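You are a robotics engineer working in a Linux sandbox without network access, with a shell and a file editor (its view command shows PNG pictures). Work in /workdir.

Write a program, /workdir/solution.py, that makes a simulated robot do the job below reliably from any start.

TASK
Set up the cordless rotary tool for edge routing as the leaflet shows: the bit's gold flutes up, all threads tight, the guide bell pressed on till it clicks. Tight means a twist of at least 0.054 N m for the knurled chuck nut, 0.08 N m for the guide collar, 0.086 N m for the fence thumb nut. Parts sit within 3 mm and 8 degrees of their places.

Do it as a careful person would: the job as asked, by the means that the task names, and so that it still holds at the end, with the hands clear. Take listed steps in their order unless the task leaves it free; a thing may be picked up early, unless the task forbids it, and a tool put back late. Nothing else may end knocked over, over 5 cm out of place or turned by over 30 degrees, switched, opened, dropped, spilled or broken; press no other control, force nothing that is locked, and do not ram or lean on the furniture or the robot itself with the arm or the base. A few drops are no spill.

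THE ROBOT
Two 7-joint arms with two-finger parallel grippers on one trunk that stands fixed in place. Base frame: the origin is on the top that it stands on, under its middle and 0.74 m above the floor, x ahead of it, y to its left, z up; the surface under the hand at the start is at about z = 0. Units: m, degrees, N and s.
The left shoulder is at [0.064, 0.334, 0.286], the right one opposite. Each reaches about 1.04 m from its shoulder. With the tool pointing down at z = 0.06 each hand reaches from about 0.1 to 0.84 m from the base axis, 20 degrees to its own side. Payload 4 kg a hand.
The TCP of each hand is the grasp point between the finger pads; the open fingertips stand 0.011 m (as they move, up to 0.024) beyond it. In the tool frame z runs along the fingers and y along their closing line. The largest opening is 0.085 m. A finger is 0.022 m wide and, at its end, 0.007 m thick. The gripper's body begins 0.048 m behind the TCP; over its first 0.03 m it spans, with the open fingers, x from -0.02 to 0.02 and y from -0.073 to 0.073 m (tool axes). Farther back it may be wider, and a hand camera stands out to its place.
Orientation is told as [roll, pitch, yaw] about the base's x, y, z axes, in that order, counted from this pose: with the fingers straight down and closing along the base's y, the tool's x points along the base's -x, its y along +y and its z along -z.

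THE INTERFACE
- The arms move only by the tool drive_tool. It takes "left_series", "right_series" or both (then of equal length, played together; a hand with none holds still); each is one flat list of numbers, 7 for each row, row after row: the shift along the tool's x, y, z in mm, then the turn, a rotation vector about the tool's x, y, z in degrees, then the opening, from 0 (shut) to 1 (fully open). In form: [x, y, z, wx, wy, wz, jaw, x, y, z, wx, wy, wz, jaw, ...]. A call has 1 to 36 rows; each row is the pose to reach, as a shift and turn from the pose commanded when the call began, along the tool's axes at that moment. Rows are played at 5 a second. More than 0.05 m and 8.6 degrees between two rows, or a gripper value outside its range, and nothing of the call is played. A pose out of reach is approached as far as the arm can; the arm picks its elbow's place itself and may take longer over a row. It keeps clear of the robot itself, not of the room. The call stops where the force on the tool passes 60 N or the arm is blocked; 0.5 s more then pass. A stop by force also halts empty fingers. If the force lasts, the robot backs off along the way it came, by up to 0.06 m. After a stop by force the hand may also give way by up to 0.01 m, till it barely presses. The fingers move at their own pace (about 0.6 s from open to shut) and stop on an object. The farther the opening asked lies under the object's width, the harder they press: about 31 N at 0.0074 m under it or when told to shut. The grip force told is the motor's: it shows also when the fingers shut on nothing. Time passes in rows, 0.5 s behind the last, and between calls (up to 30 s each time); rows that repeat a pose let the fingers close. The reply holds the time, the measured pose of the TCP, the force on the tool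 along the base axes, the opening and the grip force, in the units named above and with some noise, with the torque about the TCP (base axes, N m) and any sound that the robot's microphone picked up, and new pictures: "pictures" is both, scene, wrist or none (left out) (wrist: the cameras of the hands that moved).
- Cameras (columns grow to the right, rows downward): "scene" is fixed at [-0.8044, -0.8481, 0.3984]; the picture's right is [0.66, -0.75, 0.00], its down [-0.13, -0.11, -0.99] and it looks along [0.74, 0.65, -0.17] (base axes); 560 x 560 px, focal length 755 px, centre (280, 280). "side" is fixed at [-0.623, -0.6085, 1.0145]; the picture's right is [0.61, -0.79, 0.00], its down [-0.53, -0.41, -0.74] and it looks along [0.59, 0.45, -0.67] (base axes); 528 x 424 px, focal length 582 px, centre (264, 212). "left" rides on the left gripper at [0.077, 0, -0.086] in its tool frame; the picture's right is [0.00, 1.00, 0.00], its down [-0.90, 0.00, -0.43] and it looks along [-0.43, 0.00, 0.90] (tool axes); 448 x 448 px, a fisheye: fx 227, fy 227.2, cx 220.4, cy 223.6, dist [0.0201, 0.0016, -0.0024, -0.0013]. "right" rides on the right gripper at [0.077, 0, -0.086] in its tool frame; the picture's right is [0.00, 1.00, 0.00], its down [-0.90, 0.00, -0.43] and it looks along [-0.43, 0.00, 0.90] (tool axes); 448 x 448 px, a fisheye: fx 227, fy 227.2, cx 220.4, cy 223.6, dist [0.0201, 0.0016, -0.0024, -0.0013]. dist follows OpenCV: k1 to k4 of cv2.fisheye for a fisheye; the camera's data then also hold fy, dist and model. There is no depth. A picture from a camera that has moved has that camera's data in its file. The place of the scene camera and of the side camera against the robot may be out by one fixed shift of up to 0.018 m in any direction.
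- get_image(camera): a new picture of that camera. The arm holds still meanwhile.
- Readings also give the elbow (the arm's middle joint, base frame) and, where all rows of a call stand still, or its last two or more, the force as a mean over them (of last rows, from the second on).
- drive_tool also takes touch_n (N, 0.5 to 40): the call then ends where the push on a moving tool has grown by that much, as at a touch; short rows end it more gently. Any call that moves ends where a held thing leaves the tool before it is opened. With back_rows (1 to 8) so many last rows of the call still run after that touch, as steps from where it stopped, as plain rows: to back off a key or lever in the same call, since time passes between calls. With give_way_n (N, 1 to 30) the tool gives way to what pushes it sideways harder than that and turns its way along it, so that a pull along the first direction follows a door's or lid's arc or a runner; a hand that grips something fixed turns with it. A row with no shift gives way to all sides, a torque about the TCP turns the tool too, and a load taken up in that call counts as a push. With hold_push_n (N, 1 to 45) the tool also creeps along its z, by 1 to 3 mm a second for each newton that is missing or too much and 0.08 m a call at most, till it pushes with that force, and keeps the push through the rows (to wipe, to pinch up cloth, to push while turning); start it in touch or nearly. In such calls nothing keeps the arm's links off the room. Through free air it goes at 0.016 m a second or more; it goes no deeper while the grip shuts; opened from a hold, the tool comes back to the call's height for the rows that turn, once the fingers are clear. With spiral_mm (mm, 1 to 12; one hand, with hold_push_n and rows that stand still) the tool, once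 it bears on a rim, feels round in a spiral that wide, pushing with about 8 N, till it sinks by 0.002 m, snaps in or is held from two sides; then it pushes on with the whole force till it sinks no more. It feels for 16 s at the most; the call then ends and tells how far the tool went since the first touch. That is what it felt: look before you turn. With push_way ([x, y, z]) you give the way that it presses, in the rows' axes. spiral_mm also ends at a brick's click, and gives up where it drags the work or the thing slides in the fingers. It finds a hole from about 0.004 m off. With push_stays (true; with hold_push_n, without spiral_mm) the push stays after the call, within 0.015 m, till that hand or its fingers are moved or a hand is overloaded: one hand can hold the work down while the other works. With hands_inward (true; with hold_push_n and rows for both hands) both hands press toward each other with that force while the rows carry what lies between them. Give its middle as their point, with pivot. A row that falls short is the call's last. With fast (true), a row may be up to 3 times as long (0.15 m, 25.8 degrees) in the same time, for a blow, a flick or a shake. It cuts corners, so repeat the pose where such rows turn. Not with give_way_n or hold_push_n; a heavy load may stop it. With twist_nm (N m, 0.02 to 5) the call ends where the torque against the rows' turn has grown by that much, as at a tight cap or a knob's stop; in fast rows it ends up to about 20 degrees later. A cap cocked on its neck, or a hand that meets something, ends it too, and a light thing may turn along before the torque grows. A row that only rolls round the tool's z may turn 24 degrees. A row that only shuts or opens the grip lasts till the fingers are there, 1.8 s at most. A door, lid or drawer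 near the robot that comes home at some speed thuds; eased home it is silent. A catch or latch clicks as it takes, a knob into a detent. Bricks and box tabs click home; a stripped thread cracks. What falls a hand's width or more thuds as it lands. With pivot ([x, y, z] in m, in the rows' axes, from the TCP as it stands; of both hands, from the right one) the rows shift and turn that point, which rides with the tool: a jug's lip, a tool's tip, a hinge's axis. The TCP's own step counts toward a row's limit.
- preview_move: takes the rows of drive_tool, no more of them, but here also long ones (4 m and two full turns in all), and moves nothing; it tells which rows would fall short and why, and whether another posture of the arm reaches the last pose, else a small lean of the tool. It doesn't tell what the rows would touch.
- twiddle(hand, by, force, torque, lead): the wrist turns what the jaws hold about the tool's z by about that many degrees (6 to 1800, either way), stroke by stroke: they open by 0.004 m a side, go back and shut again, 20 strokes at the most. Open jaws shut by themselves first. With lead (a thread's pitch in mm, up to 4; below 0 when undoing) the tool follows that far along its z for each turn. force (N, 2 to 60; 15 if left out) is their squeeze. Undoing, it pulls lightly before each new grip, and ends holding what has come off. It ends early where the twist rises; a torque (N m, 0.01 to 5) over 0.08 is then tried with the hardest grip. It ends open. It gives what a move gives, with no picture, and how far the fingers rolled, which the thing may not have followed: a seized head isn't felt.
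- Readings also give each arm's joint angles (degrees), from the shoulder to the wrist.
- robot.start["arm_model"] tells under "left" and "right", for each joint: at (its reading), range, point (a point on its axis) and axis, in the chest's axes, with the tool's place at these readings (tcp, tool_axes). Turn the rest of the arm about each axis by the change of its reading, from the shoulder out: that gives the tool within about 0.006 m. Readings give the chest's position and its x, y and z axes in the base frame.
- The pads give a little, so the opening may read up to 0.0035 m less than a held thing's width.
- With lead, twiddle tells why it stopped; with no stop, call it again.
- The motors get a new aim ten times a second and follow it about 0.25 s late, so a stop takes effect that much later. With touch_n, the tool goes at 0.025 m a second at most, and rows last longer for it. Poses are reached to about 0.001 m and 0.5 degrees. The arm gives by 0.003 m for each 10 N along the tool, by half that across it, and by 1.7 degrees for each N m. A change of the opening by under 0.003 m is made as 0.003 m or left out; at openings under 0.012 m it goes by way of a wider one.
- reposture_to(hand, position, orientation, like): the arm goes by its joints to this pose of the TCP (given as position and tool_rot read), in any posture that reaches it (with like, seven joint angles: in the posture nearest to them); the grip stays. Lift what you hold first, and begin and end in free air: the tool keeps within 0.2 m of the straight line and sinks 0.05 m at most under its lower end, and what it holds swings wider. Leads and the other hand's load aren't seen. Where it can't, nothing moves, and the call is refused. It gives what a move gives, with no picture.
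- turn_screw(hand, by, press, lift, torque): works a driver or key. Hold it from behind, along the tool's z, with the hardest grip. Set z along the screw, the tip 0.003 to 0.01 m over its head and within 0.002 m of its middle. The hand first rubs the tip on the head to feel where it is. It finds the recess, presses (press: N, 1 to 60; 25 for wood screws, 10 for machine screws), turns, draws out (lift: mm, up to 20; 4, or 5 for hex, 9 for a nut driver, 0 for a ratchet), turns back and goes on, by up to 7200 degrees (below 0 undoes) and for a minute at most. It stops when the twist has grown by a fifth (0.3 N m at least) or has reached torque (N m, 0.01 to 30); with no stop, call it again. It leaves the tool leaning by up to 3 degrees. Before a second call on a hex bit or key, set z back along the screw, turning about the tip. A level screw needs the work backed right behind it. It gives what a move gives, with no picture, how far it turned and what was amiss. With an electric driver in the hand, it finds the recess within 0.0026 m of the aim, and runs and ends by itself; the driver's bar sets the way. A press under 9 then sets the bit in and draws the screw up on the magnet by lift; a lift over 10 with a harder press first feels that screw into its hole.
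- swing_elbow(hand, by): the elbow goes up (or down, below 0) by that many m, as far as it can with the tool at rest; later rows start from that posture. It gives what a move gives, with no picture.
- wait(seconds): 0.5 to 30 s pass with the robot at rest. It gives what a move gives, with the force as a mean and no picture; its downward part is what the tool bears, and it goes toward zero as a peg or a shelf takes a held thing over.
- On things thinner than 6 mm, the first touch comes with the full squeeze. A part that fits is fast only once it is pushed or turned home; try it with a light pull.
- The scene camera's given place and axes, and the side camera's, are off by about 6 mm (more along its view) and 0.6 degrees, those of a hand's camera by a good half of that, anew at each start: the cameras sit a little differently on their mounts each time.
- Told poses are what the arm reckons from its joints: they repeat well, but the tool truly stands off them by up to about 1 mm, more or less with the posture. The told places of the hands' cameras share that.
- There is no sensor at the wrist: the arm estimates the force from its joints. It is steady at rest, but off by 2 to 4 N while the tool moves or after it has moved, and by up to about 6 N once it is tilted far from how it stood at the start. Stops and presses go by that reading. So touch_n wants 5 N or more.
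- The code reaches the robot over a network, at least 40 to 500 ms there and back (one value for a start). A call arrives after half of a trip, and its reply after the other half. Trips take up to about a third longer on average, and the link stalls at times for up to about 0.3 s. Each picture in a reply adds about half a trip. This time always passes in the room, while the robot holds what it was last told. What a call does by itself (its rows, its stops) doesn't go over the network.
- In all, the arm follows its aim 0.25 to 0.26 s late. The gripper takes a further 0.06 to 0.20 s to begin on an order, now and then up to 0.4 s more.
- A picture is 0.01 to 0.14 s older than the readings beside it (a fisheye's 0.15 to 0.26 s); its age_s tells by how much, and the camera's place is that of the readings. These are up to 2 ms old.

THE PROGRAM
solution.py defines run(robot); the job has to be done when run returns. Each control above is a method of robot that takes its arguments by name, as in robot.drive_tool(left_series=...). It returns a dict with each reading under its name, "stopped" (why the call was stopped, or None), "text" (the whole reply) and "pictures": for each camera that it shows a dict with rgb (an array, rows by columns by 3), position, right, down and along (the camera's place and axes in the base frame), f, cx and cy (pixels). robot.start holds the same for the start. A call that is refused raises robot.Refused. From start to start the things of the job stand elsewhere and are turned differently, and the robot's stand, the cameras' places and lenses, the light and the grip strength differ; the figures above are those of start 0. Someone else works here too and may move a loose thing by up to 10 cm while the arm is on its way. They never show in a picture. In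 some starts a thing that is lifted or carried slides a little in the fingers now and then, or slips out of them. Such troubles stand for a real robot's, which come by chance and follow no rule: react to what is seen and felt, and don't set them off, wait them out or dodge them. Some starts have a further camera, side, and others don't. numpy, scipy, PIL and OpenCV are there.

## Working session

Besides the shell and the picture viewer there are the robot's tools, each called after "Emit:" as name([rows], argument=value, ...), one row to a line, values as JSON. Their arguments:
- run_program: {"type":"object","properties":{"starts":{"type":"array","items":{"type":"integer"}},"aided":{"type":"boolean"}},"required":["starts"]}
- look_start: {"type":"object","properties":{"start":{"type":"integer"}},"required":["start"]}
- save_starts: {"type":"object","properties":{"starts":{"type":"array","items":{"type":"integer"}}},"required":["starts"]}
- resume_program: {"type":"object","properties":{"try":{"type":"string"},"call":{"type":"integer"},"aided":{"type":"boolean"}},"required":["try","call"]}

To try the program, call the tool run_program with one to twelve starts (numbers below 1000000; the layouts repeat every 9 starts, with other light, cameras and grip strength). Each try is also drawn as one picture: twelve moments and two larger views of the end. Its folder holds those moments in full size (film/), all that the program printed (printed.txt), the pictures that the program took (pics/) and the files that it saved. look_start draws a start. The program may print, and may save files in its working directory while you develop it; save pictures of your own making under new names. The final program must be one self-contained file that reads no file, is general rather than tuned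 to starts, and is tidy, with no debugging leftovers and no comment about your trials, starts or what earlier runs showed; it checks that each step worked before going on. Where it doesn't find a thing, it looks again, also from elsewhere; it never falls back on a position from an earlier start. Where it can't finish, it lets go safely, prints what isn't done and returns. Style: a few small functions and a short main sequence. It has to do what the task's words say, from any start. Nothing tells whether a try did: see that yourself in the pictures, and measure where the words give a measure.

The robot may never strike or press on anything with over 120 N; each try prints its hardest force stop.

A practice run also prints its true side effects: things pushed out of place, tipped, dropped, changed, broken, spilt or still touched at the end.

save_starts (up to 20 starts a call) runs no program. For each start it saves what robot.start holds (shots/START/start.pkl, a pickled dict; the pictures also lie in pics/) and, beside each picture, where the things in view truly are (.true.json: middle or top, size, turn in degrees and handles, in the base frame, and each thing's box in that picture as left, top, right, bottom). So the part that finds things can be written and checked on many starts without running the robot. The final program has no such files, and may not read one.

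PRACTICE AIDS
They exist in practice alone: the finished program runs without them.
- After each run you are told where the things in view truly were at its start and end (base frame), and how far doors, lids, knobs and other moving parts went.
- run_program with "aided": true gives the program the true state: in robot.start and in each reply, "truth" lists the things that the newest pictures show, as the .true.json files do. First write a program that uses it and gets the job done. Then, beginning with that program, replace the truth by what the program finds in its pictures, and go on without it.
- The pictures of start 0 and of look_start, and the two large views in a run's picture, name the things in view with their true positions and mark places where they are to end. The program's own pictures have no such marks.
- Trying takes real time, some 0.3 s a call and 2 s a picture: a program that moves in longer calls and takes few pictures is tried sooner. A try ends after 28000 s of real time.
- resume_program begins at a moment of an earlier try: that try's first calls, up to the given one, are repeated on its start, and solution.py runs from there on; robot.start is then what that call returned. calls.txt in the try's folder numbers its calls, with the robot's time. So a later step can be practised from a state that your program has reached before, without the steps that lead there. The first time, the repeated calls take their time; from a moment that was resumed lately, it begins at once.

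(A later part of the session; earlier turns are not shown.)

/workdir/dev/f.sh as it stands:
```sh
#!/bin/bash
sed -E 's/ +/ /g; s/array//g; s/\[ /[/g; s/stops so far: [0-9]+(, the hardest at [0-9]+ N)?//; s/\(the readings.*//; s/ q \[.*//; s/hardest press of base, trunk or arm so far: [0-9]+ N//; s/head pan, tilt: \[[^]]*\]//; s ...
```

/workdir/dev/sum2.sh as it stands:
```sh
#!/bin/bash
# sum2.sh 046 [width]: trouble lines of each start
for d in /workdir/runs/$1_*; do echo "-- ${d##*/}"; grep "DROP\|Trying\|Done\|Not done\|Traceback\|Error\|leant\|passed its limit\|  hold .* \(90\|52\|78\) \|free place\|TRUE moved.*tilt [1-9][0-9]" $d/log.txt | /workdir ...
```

Emit:
run_program(starts=[81,82,83,84,85,86,87,88,89,90,91,92])

```text
start 81: the program ran to its end; ended at 1301 s after 617 calls; force stops 0; side effects: none; picture: runs/074_start81/film.png
truly, at the start (base frame, m): collet middle [0.155, 0.08, 0.023], turned -90.0 degrees; fluted trimming bit middle [0.155, 0.13, 0.041], turned -90.0 degrees; edge fence middle [0.3, -0.306, 0.009], turned -117.0 degrees; knurled chuck nut middle [0.166, 0.168, 0.023], turned -89.0 degrees; guide collar middle [0.065, 0.132, 0.017], turned -57.0 degrees; guide bell middle [0.162, -0.203, 0.036], turned -87.0 degrees; fence thumb nut middle [0.037, -0.115, 0.007], turned -107.0 degrees; fence thumb nut middle [0.08, -0.207, 0.007], turned -65.0 degrees; edge guide leaflet middle [0.311, 0.076, 0.133], turned -97.0 degrees; cordless rotary tool middle [0.125, -0.05, 0.087], turned -90.0 degrees; sander leaflet middle [0.339, -0.65, 0.133], turned -90.0 degrees
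truly, at the end (base frame, m): edge fence middle [0.125, -0.082, 0.215], turned -90.0 degrees; guide bell middle [0.125, -0.064, 0.189], turned -90.0 degrees; fence thumb nut middle [0.105, -0.095, 0.223], turned -92.0 degrees; fence thumb nut middle [0.145, -0.095, 0.223], turned 156.0 degrees; cordless rotary tool middle [0.125, -0.05, 0.087], turned -89.0 degrees; worn sanding sleeve middle [0.125, -0.74, 0.117], turned -90.0 degrees; edge guide leaflet middle [0.311, 0.076, 0.133], turned -97.0 degrees; new rubber drum middle [0.145, -0.91, 0.03], turned -90.0 degrees; sander leaflet middle [0.339, -0.65, 0.133], turned -90.0 degrees
Done: the tool is set up for edge routing.

start 82: the program ran to its end; ended at 1395 s after 687 calls; force stops 0; side effects: none; picture: runs/074_start82/film.png
truly, at the start (base frame, m): collet middle [0.155, 0.08, 0.023], turned -90.0 degrees; fluted trimming bit middle [0.155, 0.13, 0.041], turned -90.0 degrees; edge fence middle [0.268, -0.243, 0.009], turned -59.0 degrees; knurled chuck nut middle [0.163, 0.188, 0.023], turned -95.0 degrees; guide collar middle [0.079, 0.12, 0.017], turned -119.0 degrees; guide bell middle [0.17, -0.224, 0.036], turned -68.0 degrees; fence thumb nut middle [0.081, -0.196, 0.007], turned -103.0 degrees; fence thumb nut middle [0.027, -0.14, 0.007], turned -103.0 degrees; edge guide leaflet middle [0.341, 0.106, 0.133], turned -88.0 degrees; cordless rotary tool middle [0.125, -0.05, 0.087], turned -90.0 degrees
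truly, at the end (base frame, m): edge fence middle [0.124, -0.083, 0.215], turned -90.0 degrees; knurled chuck nut middle [0.125, -0.05, 0.169], turned -124.0 degrees; guide collar middle [0.125, -0.05, 0.158], turned -149.0 degrees; guide bell middle [0.125, -0.064, 0.189], turned -90.0 degrees; fence thumb nut middle [0.145, -0.095, 0.223], turned -51.0 degrees; fence thumb nut middle [0.105, -0.095, 0.223], turned -115.0 degrees; cordless rotary tool middle [0.125, -0.05, 0.087], turned -90.0 degrees; worn sanding sleeve middle [0.125, -0.74, 0.117], turned -90.0 degrees; edge guide leaflet middle [0.341, 0.106, 0.133], turned -88.0 degrees; new rubber drum middle [0.145, -0.91, 0.03], turned -90.0 degrees; sander leaflet middle [0.339, -0.65, 0.133], turned -90.0 degrees
Done: the tool is set up for edge routing.

start 83: the program ran to its end; ended at 1026 s after 571 calls; force stops 0; side effects: none; picture: runs/074_start83/film.png
truly, at the start (base frame, m): collet middle [0.155, 0.08, 0.023], turned -90.0 degrees; fluted trimming bit middle [0.155, 0.13, 0.041], turned -90.0 degrees; edge fence middle [0.26, -0.335, 0.009], turned -70.0 degrees; knurled chuck nut middle [0.153, 0.166, 0.023], turned -100.0 degrees; guide collar middle [0.029, 0.106, 0.017], turned -91.0 degrees; guide bell middle [0.272, -0.203, 0.036], turned -94.0 degrees; fence thumb nut middle [0.129, -0.213, 0.007], turned -98.0 degrees; fence thumb nut middle [-0.029, -0.251, 0.007], turned -72.0 degrees; edge guide leaflet middle [0.301, 0.15, 0.133], turned -93.0 degrees; sander leaflet middle [0.339, -0.65, 0.133], turned -90.0 degrees; scrap tray middle [0.115, -0.52, 0.015], turned -90.0 degrees; cordless rotary tool middle [0.125, -0.05, 0.087], turned -90.0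 degrees
truly, at the end (base frame, m): edge fence middle [0.125, -0.082, 0.215], turned -90.0 degrees; knurled chuck nut middle [0.125, -0.05, 0.169], turned -10.0 degrees; guide collar middle [0.125, -0.05, 0.158], turned -30.0 degrees; guide bell middle [0.125, -0.064, 0.189], turned -90.0 degrees; fence thumb nut middle [0.129, -0.213, 0.007], turned -98.0 degrees; fence thumb nut middle [-0.01, -0.21, 0.007], turned -72.0 degrees; cordless rotary tool middle [0.125, -0.05, 0.087], turned -89.0 degrees; scrap tray middle [0.115, -0.52, 0.015], turned -90.0 degrees; new rubber drum middle [0.145, -0.91, 0.03], turned -90.0 degrees; sander leaflet middle [0.339, -0.65, 0.133], turned -90.0 degrees
Not done: first thumb nut, and the steps after it (the thumb nut could not be put in its place).

start 84: the program ran to its end; ended at 1305 s after 606 calls; force stops 0; side effects: none; picture: runs/074_start84/film.png
truly, at the start (base frame, m): collet middle [0.155, 0.08, 0.023], turned -90.0 degrees; fluted trimming bit middle [0.155, 0.13, 0.041], turned -90.0 degrees; edge fence middle [0.266, -0.3, 0.009], turned -76.0 degrees; knurled chuck nut middle [0.161, 0.157, 0.023], turned -94.0 degrees; guide collar middle [0.064, 0.118, 0.017], turned -86.0 degrees; guide bell middle [0.132, -0.179, 0.036], turned -94.0 degrees; fence thumb nut middle [0.058, -0.206, 0.007], turned -110.0 degrees; fence thumb nut middle [-0.011, -0.187, 0.007], turned -78.0 degrees; edge guide leaflet middle [0.295, 0.155, 0.133], turned -91.0 degrees; sander leaflet middle [0.339, -0.65, 0.133], turned -90.0 degrees; scrap tray middle [0.115, -0.52, 0.015], turned -90.0 degrees; cordless rotary tool middle [0.125, -0.05, 0.087], turned -90.0 degrees
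truly, at the end (base frame, m): edge fence middle [0.125, -0.082, 0.215], turned -89.0 degrees; knurled chuck nut middle [0.125, -0.05, 0.169], turned -20.0 degrees; guide collar middle [0.125, -0.05, 0.158], turned -23.0 degrees; guide bell middle [0.125, -0.063, 0.189], turned -89.0 degrees; fence thumb nut middle [0.105, -0.095, 0.223], turned 7.0 degrees; fence thumb nut middle [0.145, -0.095, 0.223], turned -66.0 degrees; cordless rotary tool middle [0.125, -0.05, 0.087], turned -89.0 degrees; edge guide leaflet middle [0.295, 0.155, 0.133], turned -91.0 degrees; new rubber drum middle [0.145, -0.91, 0.03], turned -90.0 degrees; sander leaflet middle [0.339, -0.65, 0.133], turned -90.0 degrees
Done: the tool is set up for edge routing.

start 85: the program ran to its end; ended at 1293 s after 582 calls; force stops 0; side effects: none; picture: runs/074_start85/film.png
truly, at the start (base frame, m): collet middle [0.155, 0.13, 0.023], turned -90.0 degrees; fluted trimming bit middle [0.155, 0.18, 0.041], turned -90.0 degrees; edge fence middle [0.256, -0.209, 0.009], turned -95.0 degrees; knurled chuck nut middle [0.141, 0.235, 0.023], turned -90.0 degrees; guide collar middle [0.034, 0.123, 0.017], turned -96.0 degrees; guide bell middle [0.15, -0.155, 0.036], turned -111.0 degrees; fence thumb nut middle [0.008, -0.13, 0.007], turned -103.0 degrees; fence thumb nut middle [0.014, -0.088, 0.007], turned -81.0 degrees; edge guide leaflet middle [0.333, 0.119, 0.133], turned -91.0 degrees; cordless rotary tool middle [0.125, 0.0, 0.087], turned -90.0 degrees
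truly, at the end (base frame, m): edge fence middle [0.125, -0.032, 0.215], turned -91.0 degrees; guide collar middle [0.125, 0.0, 0.158], turned -51.0 degrees; guide bell middle [0.125, -0.014, 0.189], turned -91.0 degrees; fence thumb nut middle [0.144, -0.045, 0.223], turned -130.0 degrees; fence thumb nut middle [0.104, -0.045, 0.223], turned -85.0 degrees; cordless rotary tool middle [0.125, 0.0, 0.087], turned -89.0 degrees; worn sanding sleeve middle [0.125, -0.69, 0.117], turned -90.0 degrees; edge guide leaflet middle [0.333, 0.119, 0.133], turned -91.0 degrees; new rubber drum middle [0.145, -0.86, 0.03], turned -90.0 degrees
Done: the tool is set up for edge routing.

start 86: the program ran to its end; ended at 1656 s after 661 calls; force stops 0; side effects: none; picture: runs/074_start86/film.png
truly, at the start (base frame, m): collet middle [0.155, 0.08, 0.023], turned -90.0 degrees; fluted trimming bit middle [0.155, 0.13, 0.041], turned -90.0 degrees; edge fence middle [0.228, -0.331, 0.009], turned -72.0 degrees; knurled chuck nut middle [0.165, 0.177, 0.023], turned -88.0 degrees; guide collar middle [0.087, 0.149, 0.017], turned -114.0 degrees; guide bell middle [0.211, -0.179, 0.036], turned -99.0 degrees; fence thumb nut middle [0.012, -0.135, 0.007], turned -110.0 degrees; fence thumb nut middle [0.05, -0.111, 0.007], turned -95.0 degrees; edge guide leaflet middle [0.307, 0.139, 0.133], turned -85.0 degrees; sander leaflet middle [0.339, -0.65, 0.133], turned -90.0 degrees; cordless rotary tool middle [0.125, -0.05, 0.087], turned -90.0 degrees
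truly, at the end (base frame, m): edge fence middle [0.125, -0.082, 0.215], turned -91.0 degrees; knurled chuck nut middle [0.125, -0.05, 0.169], turned -72.0 degrees; guide collar middle [0.125, -0.05, 0.158], turned -114.0 degrees; guide bell middle [0.125, -0.063, 0.189], turned -90.0 degrees; fence thumb nut middle [0.145, -0.095, 0.223], turned -106.0 degrees; fence thumb nut middle [0.105, -0.095, 0.223], turned -118.0 degrees; cordless rotary tool middle [0.125, -0.05, 0.087], turned -89.0 degrees; edge guide leaflet middle [0.307, 0.139, 0.133], turned -85.0 degrees; new rubber drum middle [0.145, -0.91, 0.03], turned -90.0 degrees; sander leaflet middle [0.339, -0.65, 0.133], turned -90.0 degrees
Done: the tool is set up for edge routing.

start 87: the program ran to its end; ended at 1665 s after 754 calls; force stops 0; side effects: none; picture: runs/074_start87/film.png
truly, at the start (base frame, m): collet middle [0.155, 0.08, 0.023], turned -90.0 degrees; fluted trimming bit middle [0.155, 0.13, 0.041], turned -90.0 degrees; edge fence middle [0.16, -0.338, 0.009], turned -104.0 degrees; knurled chuck nut middle [0.164, 0.19, 0.023], turned -85.0 degrees; guide collar middle [0.01, 0.093, 0.017], turned -102.0 degrees; guide bell middle [0.227, -0.228, 0.036], turned -114.0 degrees; fence thumb nut middle [0.088, -0.151, 0.007], turned -123.0 degrees; fence thumb nut middle [-0.045, -0.201, 0.007], turned -107.0 degrees; edge guide leaflet middle [0.311, 0.096, 0.133], turned -86.0 degrees; sander leaflet middle [0.339, -0.65, 0.133], turned -90.0 degrees; cordless rotary tool middle [0.125, -0.05, 0.087], turned -90.0 degrees
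truly, at the end (base frame, m): edge fence middle [0.125, -0.083, 0.215], turned -91.0 degrees; knurled chuck nut middle [0.125, -0.05, 0.169], turned -128.0 degrees; guide collar middle [0.125, -0.05, 0.158], turned 17.0 degrees; guide bell middle [0.125, -0.064, 0.189], turned -91.0 degrees; fence thumb nut middle [0.104, -0.095, 0.223], turned -74.0 degrees; fence thumb nut middle [0.144, -0.095, 0.223], turned -127.0 degrees; cordless rotary tool middle [0.125, -0.05, 0.087], turned -89.0 degrees; worn sanding sleeve middle [0.125, -0.74, 0.117], turned -90.0 degrees; edge guide leaflet middle [0.311, 0.096, 0.133], turned -86.0 degrees; new rubber drum middle [0.145, -0.91, 0.03], turned -90.0 degrees; sander leaflet middle [0.339, -0.65, 0.133], turned -90.0 degrees
Done: the tool is set up for edge routing.

start 88: the program ran to its end; ended at 1442 s after 665 calls; force stops 0; side effects: none; picture: runs/074_start88/film.png
truly, at the start (base frame, m): collet middle [0.155, 0.08, 0.023], turned -90.0 degrees; fluted trimming bit middle [0.155, 0.13, 0.041], turned -90.0 degrees; edge fence middle [0.29, -0.298, 0.009], turned -112.0 degrees; knurled chuck nut middle [0.164, 0.167, 0.023], turned -89.0 degrees; guide collar middle [0.091, 0.151, 0.017], turned -86.0 degrees; guide bell middle [0.173, -0.202, 0.036], turned -92.0 degrees; fence thumb nut middle [0.058, -0.183, 0.007], turned -91.0 degrees; fence thumb nut middle [0.024, -0.252, 0.007], turned -70.0 degrees; edge guide leaflet middle [0.313, 0.085, 0.133], turned -82.0 degrees; cordless rotary tool middle [0.125, -0.05, 0.087], turned -90.0 degrees
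truly, at the end (base frame, m): edge fence middle [0.125, -0.082, 0.215], turned -90.0 degrees; knurled chuck nut middle [0.125, -0.05, 0.169], turned -27.0 degrees; guide collar middle [0.125, -0.05, 0.158], turned -87.0 degrees; guide bell middle [0.125, -0.064, 0.189], turned -90.0 degrees; fence thumb nut middle [0.145, -0.095, 0.223], turned -62.0 degrees; fence thumb nut middle [0.105, -0.095, 0.223], turned -39.0 degrees; cordless rotary tool middle [0.125, -0.05, 0.087], turned -89.0 degrees; worn sanding sleeve middle [0.125, -0.74, 0.117], turned -90.0 degrees; edge guide leaflet middle [0.313, 0.085, 0.133], turned -82.0 degrees; new rubber drum middle [0.145, -0.91, 0.03], turned -90.0 degrees; sander leaflet middle [0.339, -0.65, 0.133], turned -90.0 degrees
Done: the tool is set up for edge routing.

start 89: the program ran to its end; ended at 1438 s after 609 calls; force stops 0; side effects: none; picture: runs/074_start89/film.png
truly, at the start (base frame, m): collet middle [0.155, 0.08, 0.023], turned -90.0 degrees; fluted trimming bit middle [0.155, 0.13, 0.041], turned -90.0 degrees; edge fence middle [0.28, -0.203, 0.009], turned -76.0 degrees; knurled chuck nut middle [0.148, 0.156, 0.023], turned -91.0 degrees; guide collar middle [0.055, 0.103, 0.017], turned -70.0 degrees; guide bell middle [0.178, -0.221, 0.036], turned -92.0 degrees; fence thumb nut middle [0.093, -0.186, 0.007], turned -108.0 degrees; fence thumb nut middle [-0.025, -0.122, 0.007], turned -112.0 degrees; edge guide leaflet middle [0.303, 0.159, 0.133], turned -96.0 degrees; cordless rotary tool middle [0.125, -0.05, 0.087], turned -90.0 degrees
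truly, at the end (base frame, m): collet middle [0.125, -0.05, 0.165], turned -68.0 degrees; fluted trimming bit middle [0.125, -0.05, 0.183], turned -91.0 degrees; edge fence middle [0.125, -0.082, 0.215], turned -90.0 degrees; knurled chuck nut middle [0.125, -0.05, 0.169], turned -1.0 degrees; guide collar middle [0.125, -0.05, 0.158], turned 4.0 degrees; guide bell middle [0.125, -0.064, 0.189], turned -90.0 degrees; fence thumb nut middle [0.105, -0.095, 0.223], turned -180.0 degrees; fence thumb nut middle [0.145, -0.095, 0.223], turned -127.0 degrees; cordless rotary tool middle [0.125, -0.05, 0.087], turned -90.0 degrees; worn sanding sleeve middle [0.125, -0.74, 0.117], turned -90.0 degrees; edge guide leaflet middle [0.303, 0.159, 0.133], turned -96.0 degrees; new rubber drum middle [0.145, -0.91, 0.03], turned -90.0 degrees; sander leaflet middle [0.339, -0.65, 0.133], turned -90.0 degrees
Done: the tool is set up for edge routing.

start 90: the program ran to its end; ended at 1366 s after 615 calls; force stops 0; side effects: none; picture: runs/074_start90/film.png
truly, at the start (base frame, m): collet middle [0.155, 0.08, 0.023], turned -90.0 degrees; fluted trimming bit middle [0.155, 0.13, 0.041], turned -90.0 degrees; edge fence middle [0.3, -0.306, 0.009], turned -117.0 degrees; knurled chuck nut middle [0.166, 0.168, 0.023], turned -90.0 degrees; guide collar middle [0.065, 0.132, 0.017], turned -57.0 degrees; guide bell middle [0.162, -0.203, 0.036], turned -87.0 degrees; fence thumb nut middle [0.037, -0.115, 0.007], turned -107.0 degrees; fence thumb nut middle [0.08, -0.208, 0.007], turned -65.0 degrees; edge guide leaflet middle [0.311, 0.076, 0.133], turned -97.0 degrees; cordless rotary tool middle [0.125, -0.05, 0.087], turned -90.0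 degrees; sander leaflet middle [0.339, -0.65, 0.133], turned -90.0 degrees
truly, at the end (base frame, m): fluted trimming bit middle [0.125, -0.051, 0.183], turned -89.0 degrees; edge fence middle [0.314, -0.385, 0.009], turned -116.0 degrees; knurled chuck nut middle [0.125, -0.05, 0.169], turned -44.0 degrees; guide collar middle [0.125, -0.05, 0.158], turned -27.0 degrees; guide bell middle [0.125, -0.064, 0.189], turned -90.0 degrees; fence thumb nut middle [0.037, -0.115, 0.007], turned -107.0 degrees; fence thumb nut middle [0.08, -0.208, 0.007], turned -65.0 degrees; cordless rotary tool middle [0.125, -0.05, 0.087], turned -90.0 degrees; edge guide leaflet middle [0.311, 0.076, 0.133], turned -97.0 degrees; new rubber drum middle [0.145, -0.91, 0.03], turned -90.0 degrees; sander leaflet middle [0.339, -0.65, 0.133], turned -90.0 degrees
Not done: fence, and the steps after it (the fence could not be put in its place).

start 91: the program ran to its end; ended at 1506 s after 677 calls; force stops 0; side effects: none; picture: runs/074_start91/film.png
truly, at the start (base frame, m): fluted trimming bit middle [0.155, 0.13, 0.041], turned -90.0 degrees; edge fence middle [0.268, -0.243, 0.009], turned -59.0 degrees; knurled chuck nut middle [0.163, 0.188, 0.023], turned -95.0 degrees; guide collar middle [0.079, 0.12, 0.017], turned -119.0 degrees; guide bell middle [0.17, -0.224, 0.036], turned -68.0 degrees; fence thumb nut middle [0.081, -0.196, 0.007], turned -103.0 degrees; fence thumb nut middle [0.027, -0.14, 0.007], turned -103.0 degrees; edge guide leaflet middle [0.341, 0.106, 0.133], turned -88.0 degrees; cordless rotary tool middle [0.125, -0.05, 0.087], turned -90.0 degrees; sander leaflet middle [0.339, -0.65, 0.133], turned -90.0 degrees
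truly, at the end (base frame, m): fluted trimming bit middle [0.125, -0.05, 0.183], turned -12.0 degrees; edge fence middle [0.125, -0.082, 0.215], turned -89.0 degrees; knurled chuck nut middle [0.125, -0.05, 0.169], turned -138.0 degrees; guide collar middle [0.125, -0.05, 0.158], turned -147.0 degrees; guide bell middle [0.125, -0.064, 0.189], turned -90.0 degrees; fence thumb nut middle [0.145, -0.095, 0.223], turned -36.0 degrees; fence thumb nut middle [0.105, -0.095, 0.223], turned -109.0 degrees; cordless rotary tool middle [0.125, -0.05, 0.087], turned -89.0 degrees; edge guide leaflet middle [0.341, 0.106, 0.133], turned -88.0 degrees; new rubber drum middle [0.145, -0.91, 0.03], turned -90.0 degrees; sander leaflet middle [0.339, -0.65, 0.133], turned -90.0 degrees
Done: the tool is set up for edge routing.

start 92: the program ran to its end; ended at 1376 s after 688 calls; force stops 0; side effects: none; picture: runs/074_start92/film.png
truly, at the start (base frame, m): collet middle [0.155, 0.08, 0.023], turned -90.0 degrees; fluted trimming bit middle [0.155, 0.13, 0.041], turned -90.0 degrees; edge fence middle [0.26, -0.335, 0.009], turned -70.0 degrees; knurled chuck nut middle [0.153, 0.165, 0.023], turned -100.0 degrees; guide collar middle [0.029, 0.106, 0.017], turned -91.0 degrees; guide bell middle [0.272, -0.203, 0.036], turned -94.0 degrees; fence thumb nut middle [0.129, -0.213, 0.007], turned -98.0 degrees; fence thumb nut middle [-0.03, -0.251, 0.007], turned -72.0 degrees; edge guide leaflet middle [0.301, 0.15, 0.133], turned -93.0 degrees; cordless rotary tool middle [0.125, -0.05, 0.087], turned -90.0 degrees; sander leaflet middle [0.339, -0.65, 0.133], turned -90.0 degrees; scrap tray middle [0.115, -0.52, 0.015], turned -90.0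 degrees
truly, at the end (base frame, m): fluted trimming bit middle [0.125, -0.05, 0.183], turned -85.0 degrees; edge fence middle [0.125, -0.082, 0.215], turned -90.0 degrees; knurled chuck nut middle [0.125, -0.05, 0.169], turned -10.0 degrees; guide collar middle [0.125, -0.05, 0.158], turned -31.0 degrees; guide bell middle [0.125, -0.063, 0.189], turned -90.0 degrees; fence thumb nut middle [0.145, -0.095, 0.223], turned 142.0 degrees; fence thumb nut middle [0.105, -0.095, 0.223], turned -168.0 degrees; cordless rotary tool middle [0.125, -0.05, 0.087], turned -90.0 degrees; worn sanding sleeve middle [0.125, -0.74, 0.117], turned -90.0 degrees; edge guide leaflet middle [0.301, 0.15, 0.133], turned -93.0 degrees; new rubber drum middle [0.145, -0.91, 0.03], turned -90.0 degrees; sander leaflet middle [0.339, -0.65, 0.133], turned -90.0 degrees
Done: the tool is set up for edge routing.
```

```bash
cd /workdir; dev/sum2.sh 074 330; grep -h "FELT\|NECK" runs/074*/log.txt | tr -d "\n'" | sed 's/  */ /g' | cut -c1-1200
```

```text
-- 074_start81
the guide collar is not where it should be.;Done: the tool is set up for edge routing.;

-- 074_start82
slip;Done: the tool is set up for edge routing.;

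-- 074_start83
aside#431;aside#528;the left hand could not get to its place.;Not done: first thumb nut, and the steps after it (the thumb nut could not be put in its place).;

-- 074_start84
Done: the tool is set up for edge routing.;

-- 074_start85
Done: the tool is set up for edge routing.;

-- 074_start86
aside#588;Done: the tool is set up for edge routing.;

-- 074_start87
aside#519;aside#681;Done: the tool is set up for edge routing.;

-- 074_start88
aside#493;the thumb nut is not where it should be.;Done: the tool is set up for edge routing.;

-- 074_start89
Done: the tool is set up for edge routing.;

-- 074_start90
the fence is not where it should be.;the fence is where the hand cannot get at it.;Not done: fence, and the steps after it (the fence could not be put in its place).;

-- 074_start91
slip;Done: the tool is set up for edge routing.;

-- 074_start92
aside#432;aside#598;Done: the tool is set up for edge routing.;

 FELT dz 0.17 NECK False [0.07] NECK False [0.10] FELT dz 0.77 NECK False [0.11, 0.12] NECK False [0.09, 0.07] NECK False [0.08, 0.10] FELT dz -0.07 NECK False [0.20] FELT dz 0.16 NECK False [0.22, 0.11] NECK False [0.19] FELT dz -0.39 NECK False [0.24, 0.16] NECK False [0.02] FELT dz -0.51 NECK False [0.17, 0.09] NECK False [0.10] NECK False [0.09, 0.19] FELT dz -1.55 NECK False [0.19, 0.24] NECK False [0.09] NECK False [0.21, 0.22] FELT dz 0.04 NECK False [0.03] NECK False [0.08, 0.07] NECK False [0.05, 0.03] FELT dz -0.63 NECK False [0.25, 0.20] NECK False [0.27, 0.19] FELT dz 0.01 FELT dz -0.73 NECK False [0.16, 0.13] NECK False [0.26, 0.21] FELT dz -0.80 NECK False [0.05, 0.09] NECK False [0.06] NECK False [0.06, 0.14]
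```

```bash
cd /workdir && awk '/Step: first thumb/{f=1} f' runs/074_start83/log.txt | grep -v "SCORE\|^$" | sed -E 's/ +/ /g' | cut -c1-230 | head -36; echo ......; awk '/Step: fence/{f=1} f' runs/074_start90/log.txt | grep -v "SCORE\|^$" | sed -E 's/ +/ /g' | cut -c1-230 | head -40
```

```text
Step: first thumb nut
 spot #500 thumb nut 2 [ -30.76 -253.74 14. -90. ] 0.95
 cannot follow [ -30.76 -253.74 26.5 -180. 0. ] z [np.float64(0.29), np.float64(0.29), np.float64(0.09), np.float64(0.09)] row 4, 5, 6, 7, 8, 9 (row 4: the arm would meet the other arm; short by 0.066 m and 23.0 degrees; anot
 cannot follow [ -30.76 -253.74 26.5 -180. 0. ] z [np.float64(0.29), np.float64(0.29), np.float64(0.2), np.float64(0.09)] row 4, 5, 6, 7, 8, 9, 10 (row 4: the arm would meet the other arm; short by 0.034 m and 10.0 degrees; 
 cannot follow [ -30.76 -253.74 26.5 -180. 0. ] z [np.float64(0.29), np.float64(0.29), np.float64(0.12), np.float64(0.09)] row 4, 5, 6, 7, 8, 9, 10 (row 4: the arm would meet the other arm; short by 0.01 m and 2.0 degrees; an
 cannot follow [ -30.76 -253.74 26.5 -165. 0. ] z [np.float64(0.29), np.float64(0.29), np.float64(0.09), np.float64(0.09)] row 4, 5, 6, 7, 8, 9 (row 4: the arm would meet the other arm; short by 0.057 m and 16.0 degrees; anot
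 cannot follow [ -30.76 -253.74 26.5 -165. 0. ] z [np.float64(0.29), np.float64(0.29), np.float64(0.2), np.float64(0.09)] row 4, 5, 6, 7, 8, 9, 10 (row 4: the arm would meet the other arm; short by 0.023 m and 5.0 degrees; a
 cannot follow [ -30.76 -253.74 26.5 -165. 0. ] z [np.float64(0.29), np.float64(0.29), np.float64(0.12), np.float64(0.09)] row 5, 6, 7, 8, 9, 10 (row 5: the arm would meet the other arm; short by 0.067 m and 11.0 degrees; ano
 plan thumb nut [ -29.44 -248.8 28.53 -105. -15. ] [-105.0]
 tri thumb nut [ -29.82 -251.99 14. -90. ] guess [ -30.76 -253.74 14. -90. ] mount [1.68 2.47 2.88] [-0.08 0.49 0.28] each [ -29.82 -251.99 14. -90. ]
 NECK False ['0.20']
 shows #518 thumb nut True [ -29.82 -251.99 14. -90. ] [0.0256, 0.0853]
 ease [ -28.49 -247.05 28.53 -105. -15. ] [ -27.7 -246.8 28.8]
 settle #524 [ -28.49 -247.05 28.53 -105. -15. ] miss [-0.21 -0.15 -0.33] q [ 91 48 -11 94 15 25 -5]
 shut 0.0155 [ -28.8 -247.3 28.3] [0.6, 0.4, -1.6]
 hold thumb nut 0.0 [ 0.95 0. 15.05] lean -15.0
 free place #528 [ -8.57 -207.34 28.29 -105. -15. ]
 ! #530 t=984 l [ -8.6 -206.7 28.2] [0.6, 0.4, 0.5] w 0.0155 stopped in row 7 (left hand): touch
 ! #531 t=985 l [ -8.7 -206.9 28.2] [0.9, 0.4, 0.0] w 0.0155 stopped in row 3 (left hand): touch
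 ease [ -8.57 -207.34 24.29 -105. -15. ] [ -8.7 -206.9 28.2]
 ! #536 t=991 l [ -8.4 -207.3 108.4] [0.2, 0.9, -0.6] w 0.0252 left hand out of reach, approached as far as the arm can: row 1 (row 1: the arm would meet the other arm; short by 0.012 m and 0.0 degrees)
 SHORT [ -8.57 -207.34 120. -105. 0. ] [ -8.4 -207.3 108.4] [91.5, 42.6, -9.8, 82.8, 8.1, 54.7, 1.5]
 ! #537 t=992 l [ -8.4 -207.3 108.4] [0.2, 1.0, -0.6] w 0.0252 left hand out of reach, approached as far as the arm can: row 1 (row 1: the arm would meet the other arm; short by 0.012 m and 1.0 degrees)
 SHORT [ -8.57 -207.34 120. -105. 0. ] [ -8.4 -207.3 108.4] [91.5, 42.6, -9.8, 82.8, 8.1, 54.7, 1.5]
Trying again: the left hand could not get to its place.
 ! #539 t=994 l [ -8.3 -207.3 108.4] [0.2, 1.0, -0.7] w 0.0252 left hand out of reach, approached as far as the arm can: row 1 (row 1: the arm would meet the other arm; short by 0.012 m and 0.0 degrees)
 SHORT [ -8.57 -207.34 120. -105. 0. ] [ -8.3 -207.3 108.4] [91.5, 42.6, -9.8, 82.8, 8.1, 54.7, 1.5]
 ! #540 t=995 l [ -8.4 -207.3 108.4] [0.2, 1.0, -0.6] w 0.0252 left hand out of reach, approached as far as the arm can: row 1 (row 1: the arm would meet the other arm; short by 0.012 m and 1.0 degrees)
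 SHORT [ -8.57 -207.34 120. -105. 0. ] [ -8.4 -207.3 108.4] [91.5, 42.6, -9.8, 82.8, 8.1, 54.7, 1.5]
Trying again: the left hand could not get to its place.
 ! #542 t=997 l [ -8.3 -207.3 108.4] [0.2, 1.1, -0.6] w 0.0252 left hand out of reach, approached as far as the arm can: row 1 (row 1: the arm would meet the other arm; short by 0.012 m and 0.0 degrees)
 SHORT [ -8.57 -207.34 120. -105. 0. ] [ -8.3 -207.3 108.4] [91.5, 42.6, -9.8, 82.8, 8.1, 54.7, 1.5]
 ! #543 t=998 l [ -8.4 -207.3 108.4] [0.1, 1.1, -0.5] w 0.0252 left hand out of reach, approached as far as the arm can: row 1 (row 1: the arm would meet the other arm; short by 0.012 m and 1.0 degrees)
 SHORT [ -8.57 -207.34 120. -105. 0. ] [ -8.4 -207.3 108.4] [91.5, 42.6, -9.8, 82.8, 8.1, 54.7, 1.5]
Trying again: the left hand could not get to its place.
 ! #545 t=1000 l [ -8.3 -207.3 108.4] [0.3, 1.1, -0.6] w 0.0252 left hand out of reach, approached as far as the arm can: row 1 (row 1: the arm would meet the other arm; short by 0.012 m and 0.0 degrees)
......
Step: fence
 spot #427 fence 2 [ 300.92 -310.7 10. -117. ] 0.96
 cannot follow [ 300.92 -310.7 21. -117. 0. ] z [np.float64(0.29), np.float64(0.29), np.float64(0.09), np.float64(0.09)] 
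 plan fence [ 300.92 -310.7 21. -117. 0. ] [-152.0, -82.0]
 not sighted #437 fence
 not sighted #437 fence
Trying again: the fence is not where it should be.
 cannot follow [ 90. -130. 290. -90. 0.] z [np.float64(0.29), np.float64(0.29), np.float64(0.29)] 
 spot #449 fence 2 [ 139.45 -97.59 10. -270. ] 0.38
 spot #457 fence 2 [ 312.64 -388.32 10. -114. ] 0.94
 cannot follow [ 314.72 -383.65 23.03 66. 15. ] z [np.float64(0.29), np.float64(0.29), np.float64(0.12), np.float64(0.09)] 
 cannot follow [ 314.72 -383.65 23.03 66. 15. ] z [np.float64(0.29), np.float64(0.29), np.float64(0.12), np.float64(0.09)] 
 cannot follow [ 314.72 -383.65 23.03 66. 15. ] z [np.float64(0.29), np.float64(0.12), np.float64(0.09), np.float64(0.09)] row 8, 9, 10, 11, 12, 13 (row 8: joint 4 at its end (1 is at the shoulder); short by 0.033 m and 320.0
 cannot follow [ 314.72 -383.65 23.03 66. 15. ] z [np.float64(0.29), np.float64(0.29), np.float64(0.12), np.float64(0.09)] row 8, 9, 10, 11, 12, 13 (row 8: joint 4 at its end (1 is at the shoulder); short by 0.033 m and 320.0
 cannot follow [ 314.72 -383.65 23.03 66. 15. ] z [np.float64(0.29), np.float64(0.29), np.float64(0.12), np.float64(0.09)] row 8, 9, 10, 11, 12, 13 (row 8: joint 4 at its end (1 is at the shoulder); short by 0.033 m and 320.0
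 cannot follow [ 314.72 -383.65 23.03 66. 15. ] z [np.float64(0.29), np.float64(0.12), np.float64(0.09), np.float64(0.09)] row 8, 9, 10, 11, 12, 13 (row 8: joint 4 at its end (1 is at the shoulder); short by 0.033 m and 320.0
Trying again: the fence is where the hand cannot get at it.
 spot #468 fence 2 [ 313.06 -388.53 10. -114. ] 0.94
 cannot follow [ 315.14 -383.86 23.03 66. 15. ] z [np.float64(0.29), np.float64(0.29), np.float64(0.12), np.float64(0.09)] 
 cannot follow [ 315.14 -383.86 23.03 66. 15. ] z [np.float64(0.29), np.float64(0.29), np.float64(0.12), np.float64(0.09)] 
 cannot follow [ 315.14 -383.86 23.03 66. 15. ] z [np.float64(0.29), np.float64(0.12), np.float64(0.09), np.float64(0.09)] row 8, 9, 10, 11, 12, 13 (row 8: joint 4 at its end (1 is at the shoulder); short by 0.033 m and 320.0
 cannot follow [ 315.14 -383.86 23.03 66. 15. ] z [np.float64(0.29), np.float64(0.29), np.float64(0.12), np.float64(0.09)] row 8, 9, 10, 11, 12, 13 (row 8: joint 4 at its end (1 is at the shoulder); short by 0.033 m and 320.0
 cannot follow [ 315.14 -383.86 23.03 66. 15. ] z [np.float64(0.29), np.float64(0.29), np.float64(0.12), np.float64(0.09)] row 8, 9, 10, 11, 12, 13 (row 8: joint 4 at its end (1 is at the shoulder); short by 0.033 m and 320.0
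 cannot follow [ 315.14 -383.86 23.03 66. 15. ] z [np.float64(0.29), np.float64(0.12), np.float64(0.09), np.float64(0.09)] row 8, 9, 10, 11, 12, 13 (row 8: joint 4 at its end (1 is at the shoulder); short by 0.033 m and 320.0
Trying again: the fence is where the hand cannot get at it.
 spot #479 fence 2 [ 312.61 -388.55 10. -114. ] 0.94
 cannot follow [ 314.69 -383.88 23.03 66. 15. ] z [np.float64(0.29), np.float64(0.29), np.float64(0.12), np.float64(0.09)] 
 cannot follow [ 314.69 -383.88 23.03 66. 15. ] z [np.float64(0.29), np.float64(0.29), np.float64(0.12), np.float64(0.09)] 
 cannot follow [ 314.69 -383.88 23.03 66. 15. ] z [np.float64(0.29), np.float64(0.12), np.float64(0.09), np.float64(0.09)] row 8, 9, 10, 11, 12, 13 (row 8: joint 4 at its end (1 is at the shoulder); short by 0.033 m and 320.0
 cannot follow [ 314.69 -383.88 23.03 66. 15. ] z [np.float64(0.29), np.float64(0.29), np.float64(0.12), np.float64(0.09)] row 8, 9, 10, 11, 12, 13 (row 8: joint 4 at its end (1 is at the shoulder); short by 0.033 m and 320.0
 cannot follow [ 314.69 -383.88 23.03 66. 15. ] z [np.float64(0.29), np.float64(0.29), np.float64(0.12), np.float64(0.09)] row 8, 9, 10, 11, 12, 13 (row 8: joint 4 at its end (1 is at the shoulder); short by 0.033 m and 320.0
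 cannot follow [ 314.69 -383.88 23.03 66. 15. ] z [np.float64(0.29), np.float64(0.12), np.float64(0.09), np.float64(0.09)] row 8, 9, 10, 11, 12, 13 (row 8: joint 4 at its end (1 is at the shoulder); short by 0.033 m and 320.0
Trying again: the fence is where the hand cannot get at it.
 spot #490 fence 2 [ 315.37 -388.68 10. -117. ] 0.97
 cannot follow [ 317.69 -384.12 23.03 63. 15. ] z [np.float64(0.29), np.float64(0.29), np.float64(0.12), np.float64(0.09)] 
 cannot follow [ 317.69 -384.12 23.03 63. 15. ] z [np.float64(0.29), np.float64(0.29), np.float64(0.12), np.float64(0.09)] 
 cannot follow [ 317.69 -384.12 23.03 63. 15. ] z [np.float64(0.29), np.float64(0.12), np.float64(0.09), np.float64(0.09)] row 4, 5 (row 4: joint 4 at its end (1 is at the shoulder); short by 0.027 m and 20.0 degrees; another
Trying again: the fence is where the hand cannot get at it.
 spot #500 fence 2 [ 315.04 -387.99 10. -117. ] 0.97
 cannot follow [ 317.36 -383.43 23.03 63. 15. ] z [np.float64(0.29), np.float64(0.29), np.float64(0.12), np.float64(0.09)] 
```

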